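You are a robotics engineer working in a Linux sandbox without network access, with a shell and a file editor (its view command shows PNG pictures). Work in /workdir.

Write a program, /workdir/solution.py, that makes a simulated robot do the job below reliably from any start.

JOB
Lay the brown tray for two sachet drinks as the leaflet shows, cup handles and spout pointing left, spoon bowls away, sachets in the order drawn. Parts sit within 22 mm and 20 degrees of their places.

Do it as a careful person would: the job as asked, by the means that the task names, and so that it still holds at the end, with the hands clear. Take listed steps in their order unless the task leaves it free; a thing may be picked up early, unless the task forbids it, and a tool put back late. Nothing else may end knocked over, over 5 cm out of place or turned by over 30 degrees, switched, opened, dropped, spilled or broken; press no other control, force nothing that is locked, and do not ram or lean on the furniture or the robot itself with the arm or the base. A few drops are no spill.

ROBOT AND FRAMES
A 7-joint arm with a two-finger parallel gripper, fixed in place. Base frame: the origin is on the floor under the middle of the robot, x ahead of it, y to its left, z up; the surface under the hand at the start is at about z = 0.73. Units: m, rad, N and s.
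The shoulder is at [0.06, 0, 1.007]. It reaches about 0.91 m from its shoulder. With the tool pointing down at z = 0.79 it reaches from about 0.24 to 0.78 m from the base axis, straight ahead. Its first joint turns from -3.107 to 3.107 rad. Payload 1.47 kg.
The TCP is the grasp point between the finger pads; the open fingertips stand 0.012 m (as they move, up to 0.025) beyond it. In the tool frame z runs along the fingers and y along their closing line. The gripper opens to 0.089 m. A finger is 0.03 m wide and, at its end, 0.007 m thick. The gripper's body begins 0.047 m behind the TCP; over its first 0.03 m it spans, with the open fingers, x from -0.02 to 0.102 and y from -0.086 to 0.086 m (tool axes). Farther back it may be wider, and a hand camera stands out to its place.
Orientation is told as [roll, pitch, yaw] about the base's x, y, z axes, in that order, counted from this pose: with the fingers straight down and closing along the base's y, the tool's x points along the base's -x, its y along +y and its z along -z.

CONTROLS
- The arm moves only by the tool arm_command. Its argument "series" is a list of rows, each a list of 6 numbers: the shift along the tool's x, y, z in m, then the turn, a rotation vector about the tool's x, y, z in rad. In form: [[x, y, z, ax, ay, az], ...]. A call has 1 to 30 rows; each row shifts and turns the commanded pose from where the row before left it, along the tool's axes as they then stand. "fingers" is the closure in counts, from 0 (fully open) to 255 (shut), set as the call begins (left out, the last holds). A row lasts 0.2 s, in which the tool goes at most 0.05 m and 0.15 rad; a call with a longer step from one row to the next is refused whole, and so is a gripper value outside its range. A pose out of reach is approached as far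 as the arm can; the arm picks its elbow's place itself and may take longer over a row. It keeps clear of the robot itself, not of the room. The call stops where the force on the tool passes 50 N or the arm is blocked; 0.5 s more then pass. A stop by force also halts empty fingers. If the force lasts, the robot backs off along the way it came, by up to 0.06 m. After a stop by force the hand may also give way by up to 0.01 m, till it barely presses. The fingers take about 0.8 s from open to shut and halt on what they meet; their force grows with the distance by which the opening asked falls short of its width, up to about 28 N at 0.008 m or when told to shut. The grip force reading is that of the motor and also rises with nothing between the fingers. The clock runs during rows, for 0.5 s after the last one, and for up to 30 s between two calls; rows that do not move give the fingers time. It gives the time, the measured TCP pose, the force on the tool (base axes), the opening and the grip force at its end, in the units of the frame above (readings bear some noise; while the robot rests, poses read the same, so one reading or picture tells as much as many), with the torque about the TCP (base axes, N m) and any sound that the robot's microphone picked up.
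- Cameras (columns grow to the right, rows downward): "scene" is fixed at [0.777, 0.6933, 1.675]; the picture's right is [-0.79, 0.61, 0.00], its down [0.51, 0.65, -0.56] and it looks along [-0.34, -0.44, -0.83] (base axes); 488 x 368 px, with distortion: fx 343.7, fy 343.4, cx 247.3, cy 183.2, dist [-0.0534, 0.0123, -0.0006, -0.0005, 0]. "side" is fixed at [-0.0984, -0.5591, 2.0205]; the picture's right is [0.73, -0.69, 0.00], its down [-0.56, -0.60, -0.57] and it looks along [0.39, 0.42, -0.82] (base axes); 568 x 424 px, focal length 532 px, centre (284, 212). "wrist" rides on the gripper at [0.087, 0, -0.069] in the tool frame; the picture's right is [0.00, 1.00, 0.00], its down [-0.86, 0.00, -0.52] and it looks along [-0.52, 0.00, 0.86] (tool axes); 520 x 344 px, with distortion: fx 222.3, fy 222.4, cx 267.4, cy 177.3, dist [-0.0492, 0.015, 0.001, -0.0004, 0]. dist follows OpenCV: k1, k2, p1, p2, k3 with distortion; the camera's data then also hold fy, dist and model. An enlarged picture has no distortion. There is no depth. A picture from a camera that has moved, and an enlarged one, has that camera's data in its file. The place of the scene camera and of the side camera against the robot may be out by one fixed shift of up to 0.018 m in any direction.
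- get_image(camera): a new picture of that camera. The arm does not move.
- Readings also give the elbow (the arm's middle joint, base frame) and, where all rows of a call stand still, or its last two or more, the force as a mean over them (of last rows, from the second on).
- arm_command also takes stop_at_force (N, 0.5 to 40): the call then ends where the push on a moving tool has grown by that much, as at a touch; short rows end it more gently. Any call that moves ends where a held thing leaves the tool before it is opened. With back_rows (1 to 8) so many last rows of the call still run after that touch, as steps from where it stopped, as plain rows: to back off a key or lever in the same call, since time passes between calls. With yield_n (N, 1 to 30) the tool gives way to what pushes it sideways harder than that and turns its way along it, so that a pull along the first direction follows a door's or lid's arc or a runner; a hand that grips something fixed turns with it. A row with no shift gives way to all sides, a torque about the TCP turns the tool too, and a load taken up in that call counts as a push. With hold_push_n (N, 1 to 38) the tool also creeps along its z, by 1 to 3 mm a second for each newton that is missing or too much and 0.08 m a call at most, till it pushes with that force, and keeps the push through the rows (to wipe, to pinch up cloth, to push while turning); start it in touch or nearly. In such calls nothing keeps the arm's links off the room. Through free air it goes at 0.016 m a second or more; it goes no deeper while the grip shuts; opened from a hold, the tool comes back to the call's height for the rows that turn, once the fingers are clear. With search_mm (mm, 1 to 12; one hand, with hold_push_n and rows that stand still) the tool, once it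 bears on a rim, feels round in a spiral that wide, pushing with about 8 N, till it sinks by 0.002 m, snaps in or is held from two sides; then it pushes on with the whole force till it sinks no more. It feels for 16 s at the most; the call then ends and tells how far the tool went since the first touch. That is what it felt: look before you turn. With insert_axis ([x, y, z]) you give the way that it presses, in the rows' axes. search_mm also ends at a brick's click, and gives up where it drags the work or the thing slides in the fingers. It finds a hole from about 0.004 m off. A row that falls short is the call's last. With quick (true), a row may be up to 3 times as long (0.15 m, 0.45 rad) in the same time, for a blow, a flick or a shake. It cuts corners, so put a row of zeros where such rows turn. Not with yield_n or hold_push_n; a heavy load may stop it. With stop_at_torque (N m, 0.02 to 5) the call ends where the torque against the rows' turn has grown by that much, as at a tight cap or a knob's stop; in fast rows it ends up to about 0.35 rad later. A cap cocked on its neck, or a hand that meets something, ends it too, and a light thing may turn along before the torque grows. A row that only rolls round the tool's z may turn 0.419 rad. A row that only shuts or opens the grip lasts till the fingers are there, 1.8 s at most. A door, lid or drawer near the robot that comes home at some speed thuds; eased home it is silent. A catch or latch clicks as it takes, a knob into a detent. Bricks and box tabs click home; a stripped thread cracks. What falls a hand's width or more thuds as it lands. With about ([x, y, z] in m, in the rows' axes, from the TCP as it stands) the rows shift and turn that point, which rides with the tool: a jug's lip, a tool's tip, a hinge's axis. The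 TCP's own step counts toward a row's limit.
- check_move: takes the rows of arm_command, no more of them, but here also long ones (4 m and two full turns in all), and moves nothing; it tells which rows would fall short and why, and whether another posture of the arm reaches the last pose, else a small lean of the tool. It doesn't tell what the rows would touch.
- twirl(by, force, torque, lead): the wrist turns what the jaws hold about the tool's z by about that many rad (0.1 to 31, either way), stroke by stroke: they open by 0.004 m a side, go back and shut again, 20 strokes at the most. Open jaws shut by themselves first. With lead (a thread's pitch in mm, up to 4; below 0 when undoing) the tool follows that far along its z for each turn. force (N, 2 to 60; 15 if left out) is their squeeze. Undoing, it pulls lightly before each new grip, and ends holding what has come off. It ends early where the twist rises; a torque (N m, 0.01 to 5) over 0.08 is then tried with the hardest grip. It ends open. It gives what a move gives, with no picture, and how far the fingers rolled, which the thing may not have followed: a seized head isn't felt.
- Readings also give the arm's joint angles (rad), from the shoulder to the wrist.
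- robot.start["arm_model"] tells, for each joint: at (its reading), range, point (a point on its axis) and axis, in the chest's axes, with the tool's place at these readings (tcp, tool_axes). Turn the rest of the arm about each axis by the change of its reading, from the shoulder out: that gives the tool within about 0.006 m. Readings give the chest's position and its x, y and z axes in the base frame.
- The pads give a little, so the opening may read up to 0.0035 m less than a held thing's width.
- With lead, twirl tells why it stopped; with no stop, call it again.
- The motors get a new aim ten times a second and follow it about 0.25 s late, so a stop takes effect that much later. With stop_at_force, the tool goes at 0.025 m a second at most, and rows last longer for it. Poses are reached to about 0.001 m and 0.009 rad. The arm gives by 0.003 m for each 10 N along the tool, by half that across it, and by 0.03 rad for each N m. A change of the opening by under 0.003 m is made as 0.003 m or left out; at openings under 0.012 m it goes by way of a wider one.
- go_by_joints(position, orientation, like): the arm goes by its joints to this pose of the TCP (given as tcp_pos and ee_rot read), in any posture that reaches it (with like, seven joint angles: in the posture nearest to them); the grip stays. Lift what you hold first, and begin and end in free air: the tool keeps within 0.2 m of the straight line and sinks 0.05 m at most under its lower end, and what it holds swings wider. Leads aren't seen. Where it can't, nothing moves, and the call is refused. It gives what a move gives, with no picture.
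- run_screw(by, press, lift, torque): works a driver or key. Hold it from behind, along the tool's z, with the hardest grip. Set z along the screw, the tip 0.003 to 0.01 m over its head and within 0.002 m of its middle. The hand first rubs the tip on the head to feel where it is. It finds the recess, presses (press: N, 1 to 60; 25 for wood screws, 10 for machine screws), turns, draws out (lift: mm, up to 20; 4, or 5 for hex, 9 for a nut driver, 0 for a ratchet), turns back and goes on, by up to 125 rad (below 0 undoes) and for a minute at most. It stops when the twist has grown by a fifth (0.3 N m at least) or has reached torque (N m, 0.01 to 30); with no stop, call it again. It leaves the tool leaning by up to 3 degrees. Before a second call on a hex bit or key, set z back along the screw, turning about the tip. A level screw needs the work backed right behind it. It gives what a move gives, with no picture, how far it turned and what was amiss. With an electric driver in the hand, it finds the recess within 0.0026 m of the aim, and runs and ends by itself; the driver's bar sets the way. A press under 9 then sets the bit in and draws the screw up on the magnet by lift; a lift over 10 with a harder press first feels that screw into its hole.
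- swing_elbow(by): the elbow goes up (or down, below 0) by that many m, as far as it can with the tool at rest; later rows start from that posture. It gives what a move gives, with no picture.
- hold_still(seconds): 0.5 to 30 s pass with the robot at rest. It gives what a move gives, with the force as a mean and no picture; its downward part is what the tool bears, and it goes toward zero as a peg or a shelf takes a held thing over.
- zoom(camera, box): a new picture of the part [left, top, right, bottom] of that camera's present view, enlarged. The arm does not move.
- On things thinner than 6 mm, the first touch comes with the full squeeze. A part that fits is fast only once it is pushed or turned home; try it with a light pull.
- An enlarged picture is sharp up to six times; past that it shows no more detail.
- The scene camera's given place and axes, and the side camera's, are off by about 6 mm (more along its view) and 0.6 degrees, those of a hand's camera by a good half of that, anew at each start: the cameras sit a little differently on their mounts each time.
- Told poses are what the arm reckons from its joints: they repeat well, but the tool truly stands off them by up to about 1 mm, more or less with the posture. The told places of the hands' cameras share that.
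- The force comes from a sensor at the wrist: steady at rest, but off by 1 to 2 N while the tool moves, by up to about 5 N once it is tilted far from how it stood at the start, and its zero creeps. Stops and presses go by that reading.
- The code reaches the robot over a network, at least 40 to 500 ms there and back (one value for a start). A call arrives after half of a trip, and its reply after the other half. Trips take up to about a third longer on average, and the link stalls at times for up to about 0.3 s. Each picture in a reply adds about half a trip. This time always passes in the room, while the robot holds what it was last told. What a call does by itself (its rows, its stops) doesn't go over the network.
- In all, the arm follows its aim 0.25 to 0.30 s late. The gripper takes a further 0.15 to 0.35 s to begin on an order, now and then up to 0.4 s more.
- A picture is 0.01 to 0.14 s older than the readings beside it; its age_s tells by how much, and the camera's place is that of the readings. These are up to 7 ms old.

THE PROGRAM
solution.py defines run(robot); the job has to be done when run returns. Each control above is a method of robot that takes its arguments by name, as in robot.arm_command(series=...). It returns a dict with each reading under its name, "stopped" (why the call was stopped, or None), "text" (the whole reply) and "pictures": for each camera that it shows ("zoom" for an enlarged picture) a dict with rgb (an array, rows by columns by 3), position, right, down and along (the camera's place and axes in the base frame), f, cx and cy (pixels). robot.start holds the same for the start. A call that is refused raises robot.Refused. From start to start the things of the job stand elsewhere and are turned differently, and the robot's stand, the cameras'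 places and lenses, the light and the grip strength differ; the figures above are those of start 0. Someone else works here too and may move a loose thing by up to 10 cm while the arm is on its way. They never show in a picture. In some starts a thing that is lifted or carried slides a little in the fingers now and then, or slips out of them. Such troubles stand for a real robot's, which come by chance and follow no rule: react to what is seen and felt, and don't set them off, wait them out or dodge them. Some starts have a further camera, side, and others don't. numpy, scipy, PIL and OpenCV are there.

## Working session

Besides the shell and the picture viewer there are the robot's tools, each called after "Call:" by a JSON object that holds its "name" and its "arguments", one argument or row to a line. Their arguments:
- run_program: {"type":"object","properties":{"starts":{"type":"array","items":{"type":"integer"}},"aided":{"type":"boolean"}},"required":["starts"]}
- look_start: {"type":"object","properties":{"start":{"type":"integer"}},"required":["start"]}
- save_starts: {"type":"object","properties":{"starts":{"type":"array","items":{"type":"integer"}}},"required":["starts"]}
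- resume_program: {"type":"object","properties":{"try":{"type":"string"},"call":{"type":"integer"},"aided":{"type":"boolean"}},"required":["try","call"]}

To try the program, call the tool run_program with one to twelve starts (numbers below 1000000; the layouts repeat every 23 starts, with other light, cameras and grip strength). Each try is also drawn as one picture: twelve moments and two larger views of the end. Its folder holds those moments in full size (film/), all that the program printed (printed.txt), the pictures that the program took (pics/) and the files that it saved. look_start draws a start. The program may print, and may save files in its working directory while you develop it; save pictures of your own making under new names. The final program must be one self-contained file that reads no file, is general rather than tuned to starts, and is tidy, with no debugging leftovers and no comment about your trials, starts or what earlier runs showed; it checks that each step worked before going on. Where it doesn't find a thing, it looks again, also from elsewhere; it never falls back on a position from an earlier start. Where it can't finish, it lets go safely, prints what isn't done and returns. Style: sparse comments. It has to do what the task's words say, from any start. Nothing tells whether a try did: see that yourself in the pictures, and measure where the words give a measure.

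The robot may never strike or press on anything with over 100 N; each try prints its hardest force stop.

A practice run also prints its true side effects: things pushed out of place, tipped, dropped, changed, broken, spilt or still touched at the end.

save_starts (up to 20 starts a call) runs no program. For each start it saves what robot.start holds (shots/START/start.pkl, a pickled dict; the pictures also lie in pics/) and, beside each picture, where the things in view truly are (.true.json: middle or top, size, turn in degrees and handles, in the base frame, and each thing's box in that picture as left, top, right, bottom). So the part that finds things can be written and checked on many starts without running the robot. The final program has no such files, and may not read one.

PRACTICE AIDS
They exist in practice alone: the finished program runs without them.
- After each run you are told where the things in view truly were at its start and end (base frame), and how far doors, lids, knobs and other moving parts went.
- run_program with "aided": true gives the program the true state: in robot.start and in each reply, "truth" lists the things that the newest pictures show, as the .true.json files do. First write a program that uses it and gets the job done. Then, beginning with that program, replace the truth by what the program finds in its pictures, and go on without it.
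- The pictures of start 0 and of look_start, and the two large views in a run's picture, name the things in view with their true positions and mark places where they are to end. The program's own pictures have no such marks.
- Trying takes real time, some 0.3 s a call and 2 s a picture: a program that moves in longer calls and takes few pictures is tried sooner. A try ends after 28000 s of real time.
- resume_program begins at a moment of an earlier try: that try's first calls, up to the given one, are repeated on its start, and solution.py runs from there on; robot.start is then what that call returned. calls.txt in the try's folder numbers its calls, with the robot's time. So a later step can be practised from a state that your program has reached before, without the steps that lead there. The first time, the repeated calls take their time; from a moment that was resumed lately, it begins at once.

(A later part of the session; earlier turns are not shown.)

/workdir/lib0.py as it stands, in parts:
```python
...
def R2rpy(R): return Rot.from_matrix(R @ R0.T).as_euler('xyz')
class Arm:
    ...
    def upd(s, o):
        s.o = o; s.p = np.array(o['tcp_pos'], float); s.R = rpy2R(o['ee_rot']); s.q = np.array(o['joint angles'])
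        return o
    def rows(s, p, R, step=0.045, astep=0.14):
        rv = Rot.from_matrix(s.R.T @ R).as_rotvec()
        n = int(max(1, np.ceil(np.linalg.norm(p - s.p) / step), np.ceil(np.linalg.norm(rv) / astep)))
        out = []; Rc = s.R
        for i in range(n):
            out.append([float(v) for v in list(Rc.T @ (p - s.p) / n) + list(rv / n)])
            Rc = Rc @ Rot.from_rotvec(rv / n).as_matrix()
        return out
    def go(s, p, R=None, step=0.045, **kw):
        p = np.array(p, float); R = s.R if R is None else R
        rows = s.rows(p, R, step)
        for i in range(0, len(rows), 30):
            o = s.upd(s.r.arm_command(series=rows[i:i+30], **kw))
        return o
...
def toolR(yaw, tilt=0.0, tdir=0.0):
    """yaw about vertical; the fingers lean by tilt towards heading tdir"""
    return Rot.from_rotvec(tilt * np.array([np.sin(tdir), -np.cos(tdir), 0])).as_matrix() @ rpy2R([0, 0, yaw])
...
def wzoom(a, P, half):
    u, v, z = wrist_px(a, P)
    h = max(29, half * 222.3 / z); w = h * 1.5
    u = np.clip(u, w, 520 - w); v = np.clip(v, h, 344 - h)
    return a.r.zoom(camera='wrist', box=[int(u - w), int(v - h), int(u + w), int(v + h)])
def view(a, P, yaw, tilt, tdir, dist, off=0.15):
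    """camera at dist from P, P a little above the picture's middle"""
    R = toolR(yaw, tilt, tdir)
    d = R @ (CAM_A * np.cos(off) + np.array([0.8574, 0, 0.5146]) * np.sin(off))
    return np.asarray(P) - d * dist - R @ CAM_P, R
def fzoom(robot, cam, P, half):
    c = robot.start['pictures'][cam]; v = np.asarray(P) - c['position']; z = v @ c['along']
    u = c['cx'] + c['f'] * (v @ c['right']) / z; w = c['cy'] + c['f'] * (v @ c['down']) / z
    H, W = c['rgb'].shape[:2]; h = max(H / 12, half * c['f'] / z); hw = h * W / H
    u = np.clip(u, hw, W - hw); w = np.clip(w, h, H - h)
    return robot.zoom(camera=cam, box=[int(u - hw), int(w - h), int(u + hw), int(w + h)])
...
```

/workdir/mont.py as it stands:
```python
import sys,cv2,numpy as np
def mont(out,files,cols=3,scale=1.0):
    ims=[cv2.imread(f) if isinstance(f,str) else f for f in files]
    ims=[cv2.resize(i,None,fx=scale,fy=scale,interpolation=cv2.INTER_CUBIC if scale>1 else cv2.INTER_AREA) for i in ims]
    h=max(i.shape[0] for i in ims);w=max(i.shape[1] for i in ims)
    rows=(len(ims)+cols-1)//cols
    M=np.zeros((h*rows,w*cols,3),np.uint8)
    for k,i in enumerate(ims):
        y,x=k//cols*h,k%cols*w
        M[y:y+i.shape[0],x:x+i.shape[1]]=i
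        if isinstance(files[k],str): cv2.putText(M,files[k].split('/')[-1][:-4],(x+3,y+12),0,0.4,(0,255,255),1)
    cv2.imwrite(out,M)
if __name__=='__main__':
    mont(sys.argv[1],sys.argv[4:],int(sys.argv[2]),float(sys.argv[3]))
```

View /workdir/pics/a.png

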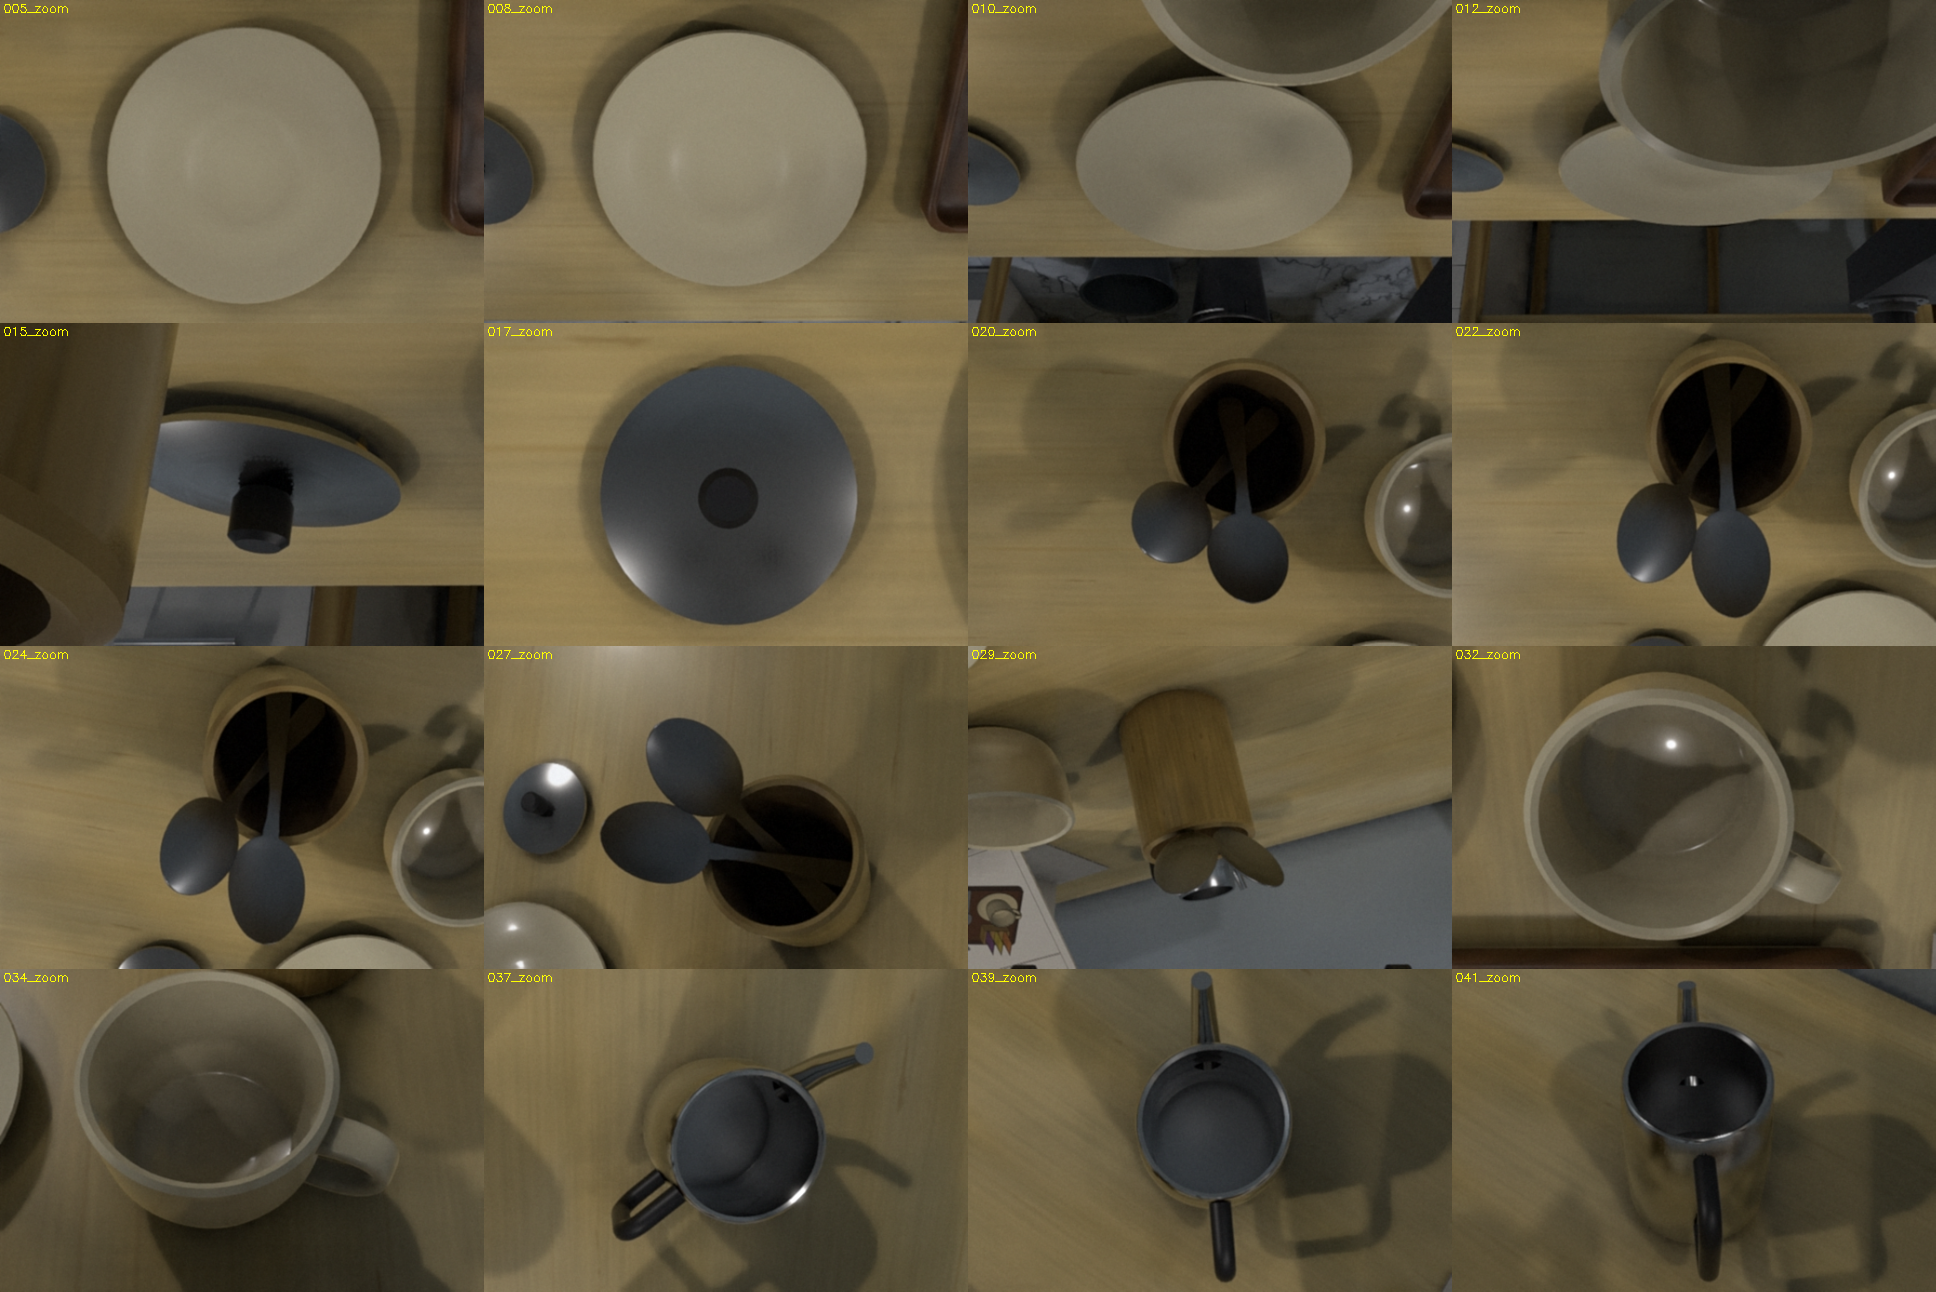

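```bash
cd /workdir; cat lib0.py > solution.py; cat >> solution.py <<'E'
def run(robot):
    a = Arm(robot)
    def shots(P, half, views):
        for (yaw, tilt, tdir, dist) in views:
            p, R = view(a, P, yaw, tilt, tdir, dist)
            a.go(p, R)
            print(np.round(p, 3), a.o['tcp_pos'], a.o['joint angles'], a.o['stopped'])
            o = wzoom(a, P, half)
    a.go([0.45, 0.2, 1.08], toolR(-1.5))
    a.go([0.45, 0.1, 1.08], toolR(-3.0))
    pi = np.pi
    a.go([0.42, 0.09, 0.85], toolR(-pi))
    for f in (0, 128, 200, 255):
        o = a.upd(robot.arm_command(series=[[0]*6]*5, fingers=f)); print(f, o['width'], o['gripper_force'])
        robot.get_image(camera='wrist')
    a.go([0.42, -0.05, 0.85], toolR(-pi/2))
    fzoom(robot, 'scene', a.p + [0, 0, 0.05], 0.1)
    a.go([0.42, -0.05, 0.85], toolR(-pi/2), fingers=0)
    a.upd(robot.arm_command(series=[[0]*6]*5))
    fzoom(robot, 'scene', a.p + [0, 0, 0.05], 0.1)
    a.go([0.42, -0.05, 0.85], toolR(-pi))
    fzoom(robot, 'scene', a.p + [0, 0, 0.05], 0.1)
    a.go([0.42, -0.1, 1.0], toolR(-pi))
    shots([0.456, -0.369, 0.75], 0.06, [(-pi, 0.4, 0, 0.26), (-pi, -0.2, 0, 0.25), (-1.5*pi, 0.0, 0, 0.25)])
    shots([0.292, -0.415, 0.744], 0.04, [(-pi, 0.4, 0, 0.22), (-pi, -0.5, 0, 0.22)])
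    a.go([0.42, -0.3, 1.0], toolR(-pi))
    shots([0.614, -0.225, 0.78], 0.07, [(-pi-0.4, 0.5, -0.4, 0.3), (-pi-0.3, 1.1, -0.3, 0.28), (-1.5*pi, 0.2, -pi/2, 0.28)])
    shots([0.688, -0.33, 0.76], 0.045, [(-pi-0.4, 0.5, -0.4, 0.28), (-pi-0.4, 0.9, -0.4, 0.3)])
E
```

```text
(no output)
```

Call:
{"name": "run_program", "arguments": {
  "starts": [6],
  "aided": true
}}

```text
start 6: the program ran to its end; ended at 54 s after 40 calls; force stops 0; side effects: none; picture: runs/007_start6/film.png
truly, at the start (base frame, m): serving tray middle [0.42, 0.09, 0.74], turned -90.0 degrees; saucer middle [0.311, 0.425, 0.739], turned -95.0 degrees; cup middle [0.479, 0.394, 0.76], turned -25.0 degrees; spoon middle [0.49, 0.516, 0.809], turned -157.0 degrees; saucer middle [0.304, -0.235, 0.739], turned -99.0 degrees; cup middle [0.479, -0.214, 0.76], turned 25.0 degrees; spoon middle [0.492, 0.537, 0.809], turned 140.0 degrees; sachet rack middle [0.456, -0.369, 0.746], turned 14.0 degrees; orange sachet middle [0.646, -0.225, 0.775], turned -90.0 degrees; lemon sachet middle [0.582, -0.225, 0.775], turned -90.0 degrees; berry sachet middle [0.614, -0.225, 0.775], turned -90.0 degrees; hot water pot middle [0.696, 0.487, 0.776], turned -141.0 degrees; pot lid middle [0.309, 0.569, 0.744], turned -130.0 degrees; sugar bowl middle [0.688, -0.33, 0.757], turned 142.0 degrees; sugar lid middle [0.292, -0.415, 0.743], turned 128.0 degrees; leaflet middle [0.707, 0.123, 0.863], turned -84.0 degrees
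truly, at the end (base frame, m): serving tray middle [0.42, 0.09, 0.74], turned -90.0 degrees; saucer middle [0.311, 0.425, 0.739], turned -95.0 degrees; cup middle [0.479, 0.394, 0.76], turned -25.0 degrees; spoon middle [0.49, 0.516, 0.809], turned -157.0 degrees; saucer middle [0.304, -0.235, 0.739], turned -99.0 degrees; cup middle [0.479, -0.214, 0.76], turned 25.0 degrees; spoon middle [0.492, 0.537, 0.809], turned 140.0 degrees; sachet rack middle [0.456, -0.369, 0.746], turned 14.0 degrees; orange sachet middle [0.646, -0.225, 0.775], turned -90.0 degrees; lemon sachet middle [0.582, -0.225, 0.775], turned -90.0 degrees; berry sachet middle [0.614, -0.225, 0.775], turned -90.0 degrees; hot water pot middle [0.696, 0.487, 0.776], turned -141.0 degrees; pot lid middle [0.309, 0.569, 0.744], turned -130.0 degrees; sugar bowl middle [0.688, -0.33, 0.757], turned 142.0 degrees; sugar lid middle [0.292, -0.415, 0.743], turned 128.0 degrees; leaflet middle [0.707, 0.123, 0.863], turned -84.0 degrees
truly, parts that move: light switch rocker turns from -7 (shut) to 7 (open) degrees: 7 at the start, 7 to 7 on the way, 7 at the end
0 0.0888 0.0
128 0.044 0.1
200 0.0192 0.0
255 0.0 21.7
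[ 0.4   -0.369  0.913] [0.4018, -0.3702, 0.9143] [0.093, 0.073, -1.025, 2.236, 0.607, 0.709, -1.363] None
[ 0.496 -0.369  0.907] [0.4949, -0.3685, 0.9065] [0.003, 0.723, -0.929, 1.471, 0.419, 1.361, -0.949] None
[ 0.456 -0.377  0.912] [0.457, -0.3765, 0.9118] [0.253, 0.724, -1.288, 1.768, 0.74, 1.234, 0.33] None
[ 0.237 -0.415  0.867] [0.2368, -0.4147, 0.8665] [-0.056, 0.127, -1.265, 2.344, 0.749, 0.799, -1.857] None
[ 0.354 -0.415  0.864] [0.353, -0.4151, 0.8636] [0.038, 0.862, -1.119, 1.662, 0.34, 1.349, -1.147] None
[ 0.544 -0.195  0.976] [0.5445, -0.1958, 0.9759] [1.314, 0.581, -1.799, 2.265, 0.967, 0.684, -0.649] None
[ 0.461 -0.178  0.884] [0.4611, -0.1767, 0.8837] [1.499, 0.702, -1.78, 2.81, 2.669, 0.768, -2.176] None
[ 0.614 -0.206  0.97 ] [0.6145, -0.2064, 0.9701] [0.66, 0.951, -1.48, 1.531, 0.806, 1.374, 0.759] None
[ 0.62  -0.301  0.936] [0.6204, -0.3018, 0.9363] [0.508, 0.648, -1.18, 1.869, 1.08, 0.698, -0.794] None
[ 0.553 -0.273  0.911] [0.5526, -0.2721, 0.9106] [0.749, 0.394, -1.223, 2.251, 2.187, 0.323, -1.944] None
```

```bash
cd /workdir; python3 mont.py pics/a.png 4 0.93 $(ls runs/007_start6/pics/0*.png | grep -v 000_)
```

```text
(no output)
```

View /workdir/pics/a.png

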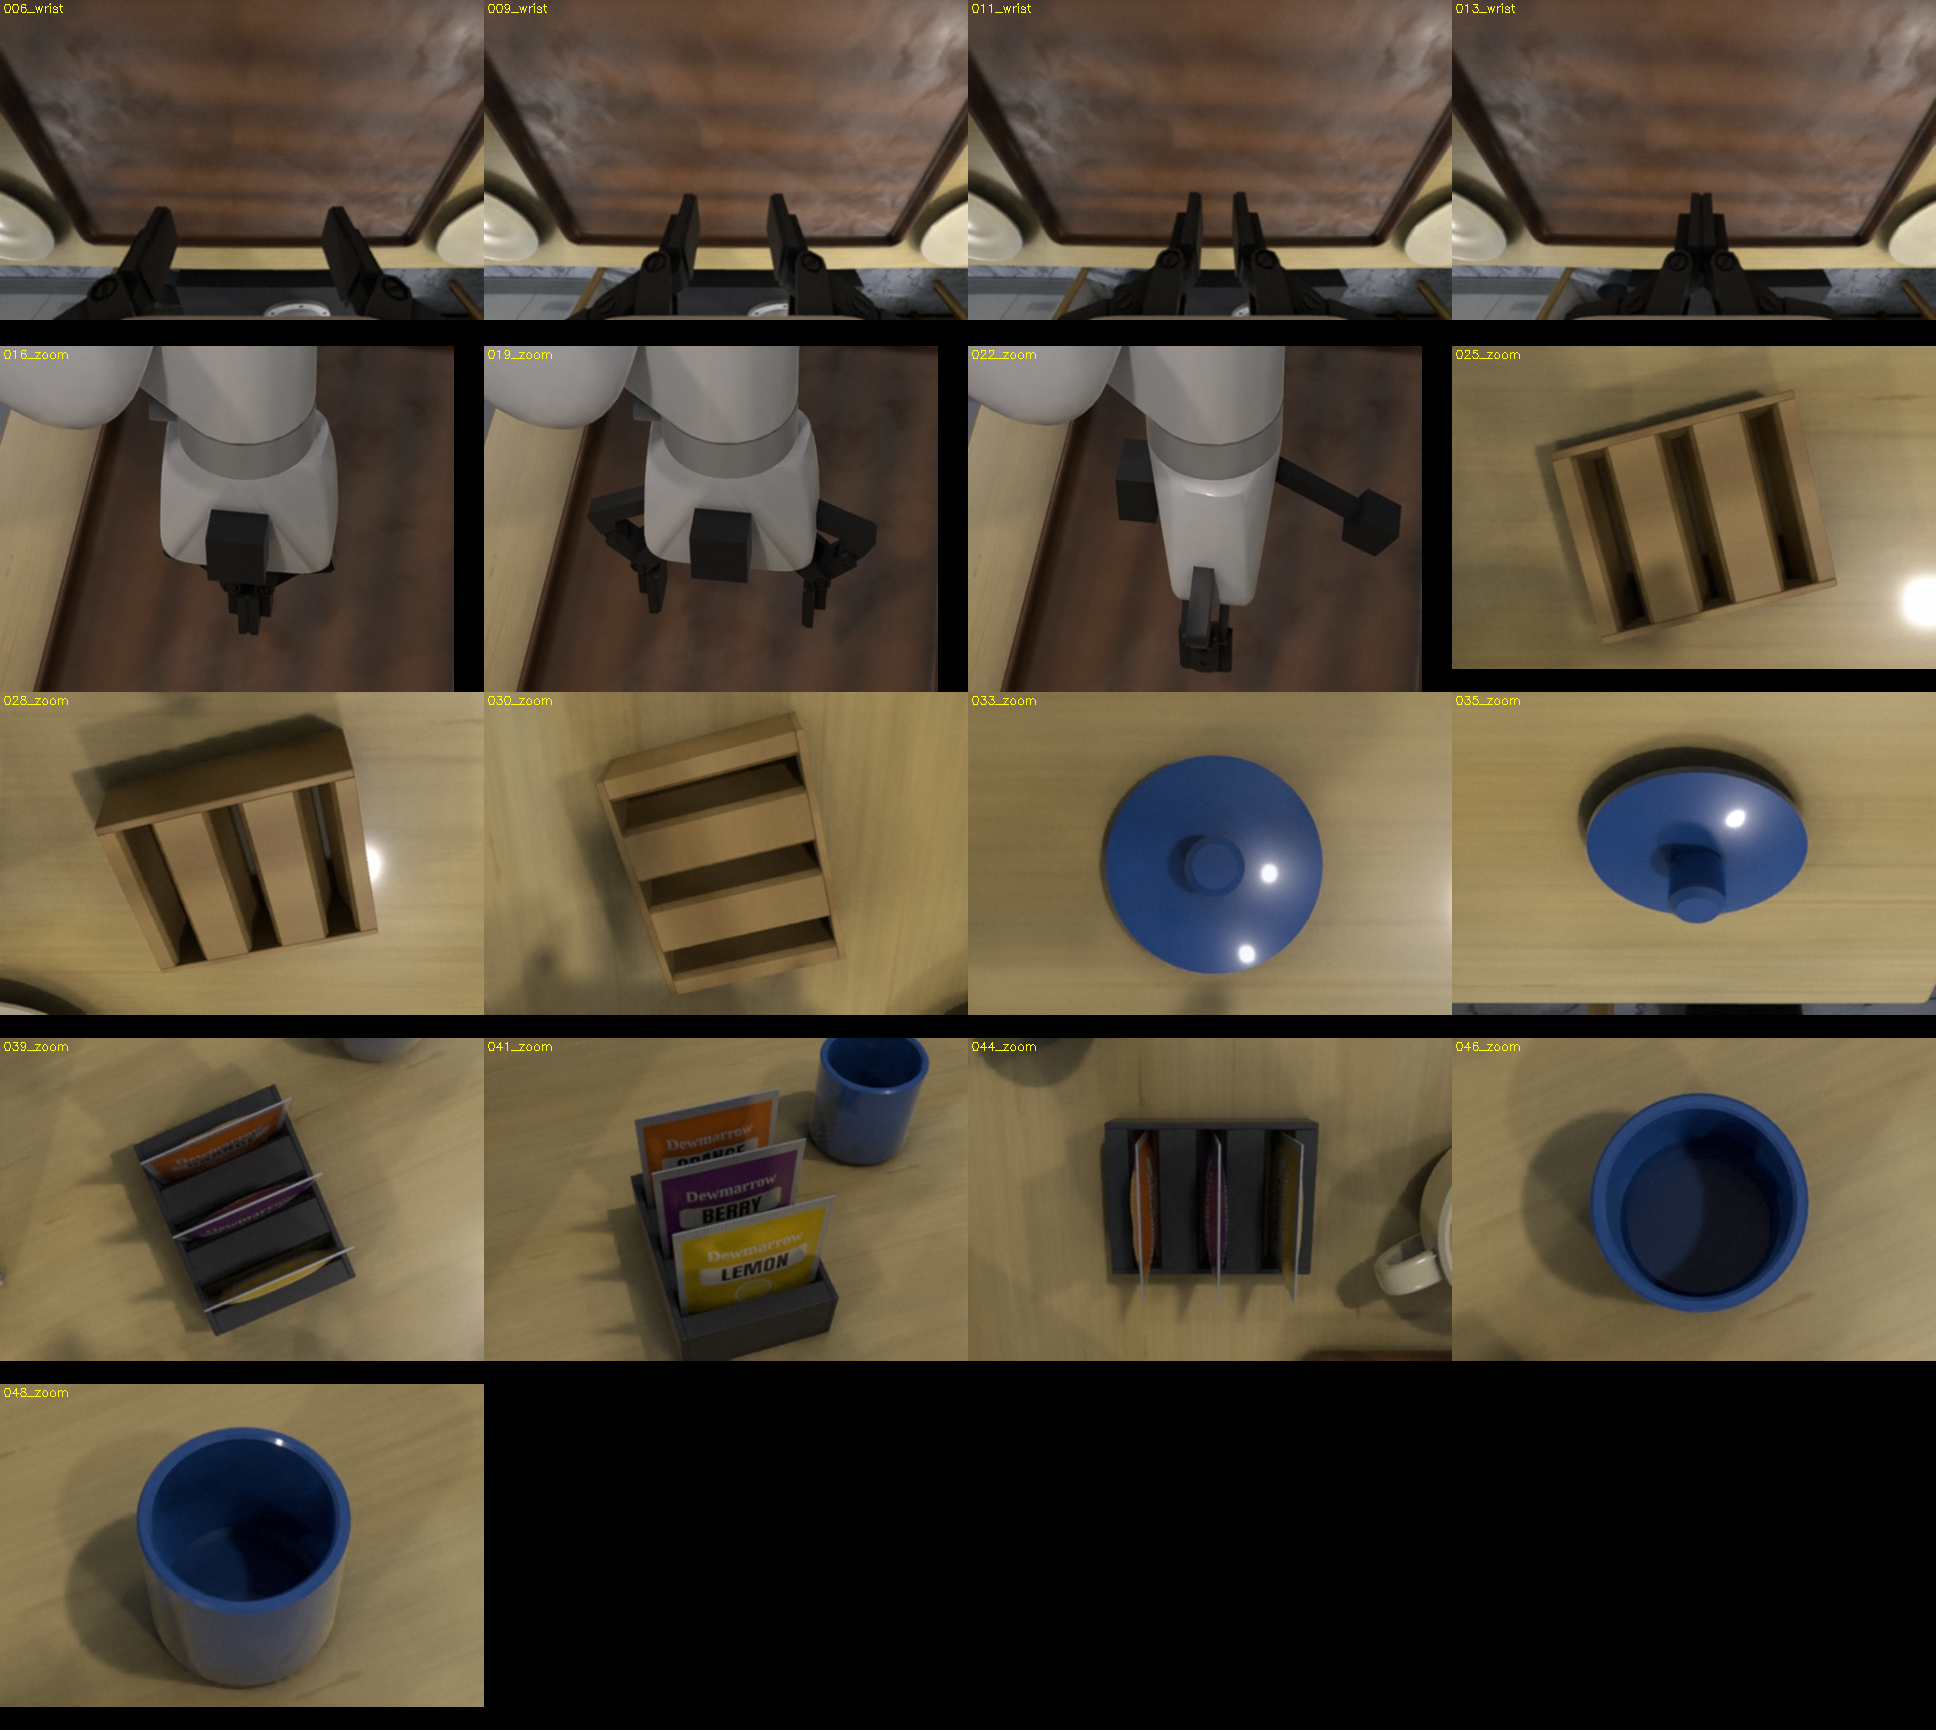

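```bash
cd /workdir; cat >> lib0.py <<'E'
def rotv(v): return Rot.from_rotvec(v).as_matrix()
class Kin:
    def __init__(s, start):
        m = start['arm_model']; c = np.array(start['chest position'])
        s.q0 = np.array(m['at']); s.lim = np.array(m['range'])
        s.pt = np.array(m['point']) + c; s.ax = np.array(m['axis']); s.ax /= np.linalg.norm(s.ax, axis=1)[:, None]
        s.tcp = np.array(m['tcp']) + c; s.R = Rot.from_matrix(np.array(m['tool_axes']).T).as_matrix()
        s.K = np.array([[[0, -a[2], a[1]], [a[2], 0, -a[0]], [-a[1], a[0], 0]] for a in s.ax]); s.K2 = s.K @ s.K
    def fk(s, q):
        d = q - s.q0
        E = np.eye(3) + np.sin(d)[:, None, None] * s.K + (1 - np.cos(d))[:, None, None] * s.K2
        R = np.eye(3); t = np.zeros(3); P = np.empty((7, 3)); A = np.empty((7, 3))
        for i in range(7):
            P[i] = R @ s.pt[i] + t; A[i] = R @ s.ax[i]
            R = R @ E[i]; t = P[i] - R @ s.pt[i]
        return R @ s.tcp + t, R @ s.R, P, A
    def ik(s, p, R, q, pull=0.0, it=60):
        q = np.array(q, float)
        for _ in range(it):
            pc, Rc, P, A = s.fk(q)
            e = np.r_[p - pc, 0.3 * Rot.from_matrix(R @ Rc.T).as_rotvec()]
            J = np.vstack([np.cross(A, pc - P).T, 0.3 * A.T])
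            Ji = J.T @ np.linalg.inv(J @ J.T + 1e-4 * np.eye(6))
            dq = Ji @ e
            if pull:
                g = np.zeros(7); g[2] = -q[2] * pull
                dq += g - Ji @ (J @ g)
            dq *= min(1, 0.4 / (np.abs(dq).max() + 1e-9))
            q = np.clip(q + dq, s.lim[:, 0], s.lim[:, 1])
            if np.abs(dq).max() < 1e-4: break
        return q, np.linalg.norm(e)
E
cat lib0.py > solution.py; cat >> solution.py <<'E'
import time
def run(robot):
    np.set_printoptions(precision=3, suppress=True)
    a = Arm(robot); k = Kin(robot.start); pi = np.pi
    def gj(p, R):
        p = np.array(p); az = np.arctan2(p[1], p[0] - 0.06)
        q, e = k.ik(p, R, [az, 0.2, 0, 1.8, 0, 1.2, 0], pull=0.3)
        t0 = time.time()
        o = a.upd(robot.go_by_joints(position=list(p), orientation=list(R2rpy(R)), like=list(q)))
        print('gj', e, q, a.q, a.p - p, Rot.from_matrix(a.R @ R.T).as_rotvec(), o['t'], time.time() - t0)
    def line(p, R):
        p = np.array(p); q = a.q.copy()
        rv = Rot.from_matrix(R @ a.R.T).as_rotvec()
        for u in np.linspace(0, 1, 30): q, e = k.ik(a.p + u * (p - a.p), rotv(rv * u) @ a.R, q, it=4)
        o = robot.check_move(series=a.rows(p, R)[:30]); print({x: y for x, y in o.items() if x != 'truth'})
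        t0 = time.time()
        o = a.go(p, R)
        print('line', e, q, a.q, a.p - p, Rot.from_matrix(a.R @ R.T).as_rotvec(), o['t'], time.time() - t0, k.fk(a.q)[0] - a.p)
    gj([0.45, 0.3, 1.05], toolR(pi, 0.4, 0.5))
    line([0.45, -0.3, 1.05], toolR(pi - 1, 0.4, -0.5))
    line([0.45, 0.0, 0.95], toolR(pi + 0.5, 0.0, -0.5))
    line([0.35, 0.3, 0.95], toolR(pi + 1.5, 0.8, 1.5))
    line([0.72, 0.5, 0.95], toolR(pi + 0.6, 0.7, 0.6))
    line([0.78, 0.55, 0.95], toolR(pi + 0.6, 0.7, 0.6))
    line([0.5, 0.3, 1.0], toolR(pi + 0.6, 0.2, 0.6))
    gj([0.45, -0.3, 1.0], toolR(1.5, 0.4, -0.5))
    gj([0.45, -0.3, 1.0], toolR(-1.5, 0.4, -0.5))
    gj([0.3, 0.0, 1.1], toolR(pi, 0.54, 0))
    t0 = time.time(); o = robot.get_image(camera='wrist'); print(time.time() - t0)
    t0 = time.time(); o = robot.zoom(camera='wrist', box=[130, 40, 390, 212]); print(time.time() - t0, o['text'])
    print(robot.hold_still(seconds=0.5)['text'])
E
```

```text
(no output)
```

Call:
{"name": "run_program", "arguments": {
  "starts": [6]
}}

```text
start 6: the program ran to its end; ended at 35 s after 19 calls; force stops 0; side effects: none; picture: runs/008_start6/film.png
truly, at the start (base frame, m): serving tray middle [0.42, 0.09, 0.74], turned -90.0 degrees; saucer middle [0.311, 0.425, 0.739], turned -95.0 degrees; cup middle [0.479, 0.394, 0.76], turned -25.0 degrees; spoon middle [0.49, 0.516, 0.809], turned -157.0 degrees; saucer middle [0.304, -0.235, 0.739], turned -99.0 degrees; cup middle [0.479, -0.214, 0.76], turned 25.0 degrees; spoon middle [0.492, 0.537, 0.809], turned 140.0 degrees; sachet rack middle [0.456, -0.369, 0.746], turned 14.0 degrees; orange sachet middle [0.646, -0.225, 0.775], turned -90.0 degrees; lemon sachet middle [0.582, -0.225, 0.775],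 turned -90.0 degrees; berry sachet middle [0.614, -0.225, 0.775], turned -90.0 degrees; hot water pot middle [0.696, 0.487, 0.776], turned -141.0 degrees; pot lid middle [0.309, 0.569, 0.744], turned -130.0 degrees; sugar bowl middle [0.688, -0.33, 0.757], turned 142.0 degrees; sugar lid middle [0.292, -0.415, 0.743], turned 128.0 degrees; leaflet middle [0.707, 0.123, 0.863], turned -84.0 degrees
truly, at the end (base frame, m): serving tray middle [0.42, 0.09, 0.74], turned -90.0 degrees; saucer middle [0.311, 0.425, 0.739], turned -95.0 degrees; cup middle [0.479, 0.394, 0.76], turned -25.0 degrees; spoon middle [0.49, 0.516, 0.809], turned -157.0 degrees; saucer middle [0.304, -0.235, 0.739], turned -99.0 degrees; cup middle [0.479, -0.214, 0.76], turned 25.0 degrees; spoon middle [0.492, 0.537, 0.809], turned 140.0 degrees; sachet rack middle [0.456, -0.369, 0.746], turned 14.0 degrees; orange sachet middle [0.646, -0.225, 0.775], turned -90.0 degrees; lemon sachet middle [0.582, -0.225, 0.775], turned -90.0 degrees; berry sachet middle [0.614, -0.225, 0.775], turned -90.0 degrees; hot water pot middle [0.696, 0.487, 0.776], turned -141.0 degrees; pot lid middle [0.309, 0.569, 0.744], turned -130.0 degrees; sugar bowl middle [0.688, -0.33, 0.757], turned 142.0 degrees; sugar lid middle [0.292, -0.415, 0.743], turned 128.0 degrees
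 row is in reach', 'every row is in reach': '', 'pictures': {}}
line 3.3403086006291383e-06 [ 1.523 -0.649 -0.907  2.758  0.377  0.297 -1.246] [ 1.541 -0.66  -0.932  2.756  0.319  0.297 -1.199] [0.001 0.    0.001] [-0.004  0.005 -0.001] 13.7 0.7795107364654541 [-0. -0. -0.]
{'stopped': None, 'text': 'every row is in reach', 'every row is in reach': '', 'pictures': {}}
line 0.17921034142157244 [ 3.054 -1.136 -2.02   1.094 -1.364  0.8    0.623] [ 0.995  1.016 -0.653  0.995  0.757  0.604 -0.279] [ 0.    -0.001  0.001] [ 0.003  0.002 -0.001] 17.4 0.9839258193969727 [-0.    -0.001 -0.001]
{'stopped': None, 'text': 'would fall short: row 1, 2 (row 1: the arm is stretched; short by 0.006 m and 0.0 rad; no clear posture reaches the last pose from here)', 'would fall short': 'row 1, 2 (row 1: the arm is stretched; short by 0.006 m and 0.0 rad; no clear posture reaches the last pose from here)', 'pictures': {}}
line 0.047889387356595495 [ 0.686  1.185 -0.086  0.571  0.047  0.679  0.058] [ 0.773  1.316 -0.672  0.363  0.693  0.834 -0.066] [-0.036 -0.029  0.003] [ 0.005 -0.002 -0.001] 19.2 0.48532748222351074 [ 0. -0. -0.]
{'stopped': None, 'text': 'every row is in reach', 'every row is in reach': '', 'pictures': {}}
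line 1.2261505260688712 [ 3.054  1.579  1.686 -0.052  2.999 -1.658 -1.233] [ 1.656  0.098 -1.089  1.95   0.103  0.949 -0.07 ] [ 0.001 -0.    -0.   ] [-0.006 -0.003 -0.005] 22.6 0.7822909355163574 [-0.     0.    -0.001]
gj 6.549862000712251e-08 [-0.677 -0.202  0.001  2.302  0.113  0.65   0.889] [-0.653 -0.204 -0.023  2.304  0.108  0.648  0.895] [0.001 0.    0.001] [-0.001 -0.005 -0.001] 26.1 1.079892873764038
gj 6.163284893351075e-08 [-0.675 -0.202 -0.001  2.302  0.113  0.65  -2.394] [-0.656 -0.202 -0.019  2.3    0.113  0.651 -2.396] [0.001 0.    0.   ] [ 0.001 -0.002  0.003] 30.6 1.3226149082183838
gj 5.699066526488086e-07 [-0.    -1.329 -0.     2.698 -0.     1.232 -0.   ] [ 0.    -1.326  0.002  2.695  0.002  1.236  0.002] [0.    0.    0.001] [ 0.002  0.002 -0.003] 34.1 1.0698692798614502
0.5117199420928955
0.4292783737182617 1.94 times; it has an f, cx and cy of its own
t: 35.4
tcp_pos: [0.3002, 0.0003, 1.1009]
ee_rot: [-0.002, 0.538, 3.14]
wrist_force: [0.1, -0.1, 0.1]
mean force: [0.0, 0.04, -0.02]
wrist_torque: [0.01, 0.01, 0.0]
width: 0.0888
gripper_force: 0.1
joint angles: [0.0, -1.325, 0.0, 2.693, 0.002, 1.236, 0.002]
elbow: [-0.211, 0.0, 1.129]
chest position: [-0.0001, 0.0001, 1.007]
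chest axes: [[1.0, 0.0, 0.0], [0.0, 1.0, 0.0], [0.0, 0.0, 1.0]]
```

```bash
cd /workdir; cat $(ls -d runs/* | tail -1)/printed.txt
```

```text
gj 6.552465212167972e-08 [ 0.679 -0.243  0.001  2.195 -0.097  0.798  0.734] [ 0.616 -0.246  0.059  2.199 -0.073  0.794  0.716] [-0. -0. -0.] [ 0.002 -0.     0.   ] 4.4 1.0278291702270508
{'stopped': None, 'text': 'every row is in reach', 'every row is in reach': '', 'pictures': {}}
line 5.4865399788368515e-06 [ 0.084 -0.322 -0.691  2.191 -0.215  0.81   0.495] [ 0.094 -0.325 -0.696  2.185 -0.229  0.819  0.51 ] [ 0.    -0.     0.002] [-0.003  0.004 -0.006] 8.1 0.7687795162200928 [0. 0. 0.]
{'stopped': None, 'text': 'every row is in reach', 'every row is in reach': '', 'pictures': {}}
line 8.024541256820849e-07 [ 0.592 -0.291 -0.554  2.346 -0.175  1.051 -0.356] [ 0.585 -0.297 -0.546  2.354 -0.176  1.045 -0.36 ] [-0.001  0.    -0.001] [ 0.    -0.004  0.007] 11.2 0.7197995185852051 [-0.  0.  0.]
{'stopped': None, 'text': 'every row is in reach', 'every row is in reach': '', 'pictures': {}}
line 3.3403086006291383e-06 [ 1.523 -0.649 -0.907  2.758  0.377  0.297 -1.246] [ 1.541 -0.66  -0.932  2.756  0.319  0.297 -1.199] [0.001 0.    0.001] [-0.004  0.005 -0.001] 13.7 0.7795107364654541 [-0. -0. -0.]
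{'stopped': None, 'text': 'every row is in reach', 'every row is in reach': '', 'pictures': {}}
line 0.17921034142157244 [ 3.054 -1.136 -2.02   1.094 -1.364  0.8    0.623] [ 0.995  1.016 -0.653  0.995  0.757  0.604 -0.279] [ 0.    -0.001  0.001] [ 0.003  0.002 -0.001] 17.4 0.9839258193969727 [-0.    -0.001 -0.001]
{'stopped': None, 'text': 'would fall short: row 1, 2 (row 1: the arm is stretched; short by 0.006 m and 0.0 rad; no clear posture reaches the last pose from here)', 'would fall short': 'row 1, 2 (row 1: the arm is stretched; short by 0.006 m and 0.0 rad; no clear posture reaches the last pose from here)', 'pictures': {}}
line 0.047889387356595495 [ 0.686  1.185 -0.086  0.571  0.047  0.679  0.058] [ 0.773  1.316 -0.672  0.363  0.693  0.834 -0.066] [-0.036 -0.029  0.003] [ 0.005 -0.002 -0.001] 19.2 0.48532748222351074 [ 0. -0. -0.]
{'stopped': None, 'text': 'every row is in reach', 'every row is in reach': '', 'pictures': {}}
line 1.2261505260688712 [ 3.054  1.579  1.686 -0.052  2.999 -1.658 -1.233] [ 1.656  0.098 -1.089  1.95   0.103  0.949 -0.07 ] [ 0.001 -0.    -0.   ] [-0.006 -0.003 -0.005] 22.6 0.7822909355163574 [-0.     0.    -0.001]
gj 6.549862000712251e-08 [-0.677 -0.202  0.001  2.302  0.113  0.65   0.889] [-0.653 -0.204 -0.023  2.304  0.108  0.648  0.895] [0.001 0.    0.001] [-0.001 -0.005 -0.001] 26.1 1.079892873764038
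gj 6.163284893351075e-08 [-0.675 -0.202 -0.001  2.302  0.113  0.65  -2.394] [-0.656 -0.202 -0.019  2.3    0.113  0.651 -2.396] [0.001 0.    0.   ] [ 0.001 -0.002  0.003] 30.6 1.3226149082183838
gj 5.699066526488086e-07 [-0.    -1.329 -0.     2.698 -0.     1.232 -0.   ] [ 0.    -1.326  0.002  2.695  0.002  1.236  0.002] [0.    0.    0.001] [ 0.002  0.002 -0.003] 34.1 1.0698692798614502
0.5117199420928955
0.4292783737182617 1.94 times; it has an f, cx and cy of its own
t: 35.4
tcp_pos: [0.3002, 0.0003, 1.1009]
ee_rot: [-0.002, 0.538, 3.14]
wrist_force: [0.1, -0.1, 0.1]
mean force: [0.0, 0.04, -0.02]
wrist_torque: [0.01, 0.01, 0.0]
width: 0.0888
gripper_force: 0.1
joint angles: [0.0, -1.325, 0.0, 2.693, 0.002, 1.236, 0.002]
elbow: [-0.211, 0.0, 1.129]
chest position: [-0.0001, 0.0001, 1.007]
chest axes: [[1.0, 0.0, 0.0], [0.0, 1.0, 0.0], [0.0, 0.0, 1.0]]
```

```bash
cd /workdir; ls; ls runs; python3 - <<'E'
from lib0 import *
np.set_printoptions(precision=3, suppress=True)
st=pickle.load(open('shots/6/start.pkl','rb')); k=Kin(st)
q=np.array([1.541,-0.66,-0.932,2.756,0.319,0.297,-1.199]); p0,Ra,_,_=k.fk(q)
p=np.array([0.72,0.5,0.95]);R=toolR(np.pi+0.6,0.7,0.6)
rv = Rot.from_matrix(R @ Ra.T).as_rotvec()
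for u in np.linspace(0, 1, 15):
    q, e = k.ik(p0 + u * (p - p0), rotv(rv * u) @ Ra, q, it=6); print(q,e)
_,_,P,A=k.fk(np.zeros(7)); print(P,A)
E
```

```text
lib0.py
mont.py
pics
plan.py
runs
shots
solution.py
start0
stats.py
stats.txt
003_start6
004_start6
005_start6
006_start6
007_start6
008_start6
[ 1.541 -0.66  -0.932  2.756  0.319  0.297 -1.199] 0.0
[ 1.654 -0.576 -1.008  2.681  0.374  0.241 -1.185] 1.4277762408603298e-05
[ 1.783 -0.496 -1.105  2.6    0.433  0.199 -1.174] 3.5267692299004706e-07
[ 1.939 -0.42  -1.233  2.513  0.497  0.169 -1.163] 7.823404854446549e-07
[ 2.139 -0.351 -1.413  2.421  0.561  0.15  -1.15 ] 1.5802073584624846e-06
[ 2.408 -0.301 -1.67   2.325  0.598  0.14  -1.111] 1.2006399573595132e-06
[ 2.713 -0.291 -1.974  2.233  0.553  0.127 -1.006] 4.793896370946419e-07
[ 2.979 -0.318 -2.245  2.14   0.436  0.118 -0.84 ] 3.0250797476161993e-07
[ 3.054 -0.375 -2.404  2.052  0.193  0.111 -0.573] 0.05423704507345152
[ 3.054 -0.441 -2.483  1.961 -0.114  0.126 -0.254] 0.11069933924201406
[ 3.054 -0.534 -2.503  1.827 -0.439  0.184  0.069] 0.13146248588866935
[ 3.054 -0.666 -2.443  1.648 -0.733  0.301  0.328] 0.12301662691643712
[ 3.054 -0.816 -2.335  1.46  -0.96   0.454  0.488] 0.1179893118556628
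[ 3.054 -0.966 -2.213  1.275 -1.14   0.615  0.574] 0.13659399914479603
[ 3.054 -1.098 -2.087  1.108 -1.3    0.763  0.62 ] 0.18671170758531974
[[ 0.06   0.     1.007]
 [ 0.06   0.     1.007]
 [ 0.06   0.     1.3  ]
 [ 0.112  0.     1.3  ]
 [ 0.035  0.     1.643]
 [ 0.035  0.     1.643]
 [-0.041  0.     1.739]] [[ 0.  0.  1.]
 [ 0.  1.  0.]
 [ 0.  0.  1.]
 [ 0.  1. -0.]
 [-0.  0.  1.]
 [ 0.  1. -0.]
 [-0.  0.  1.]]
```

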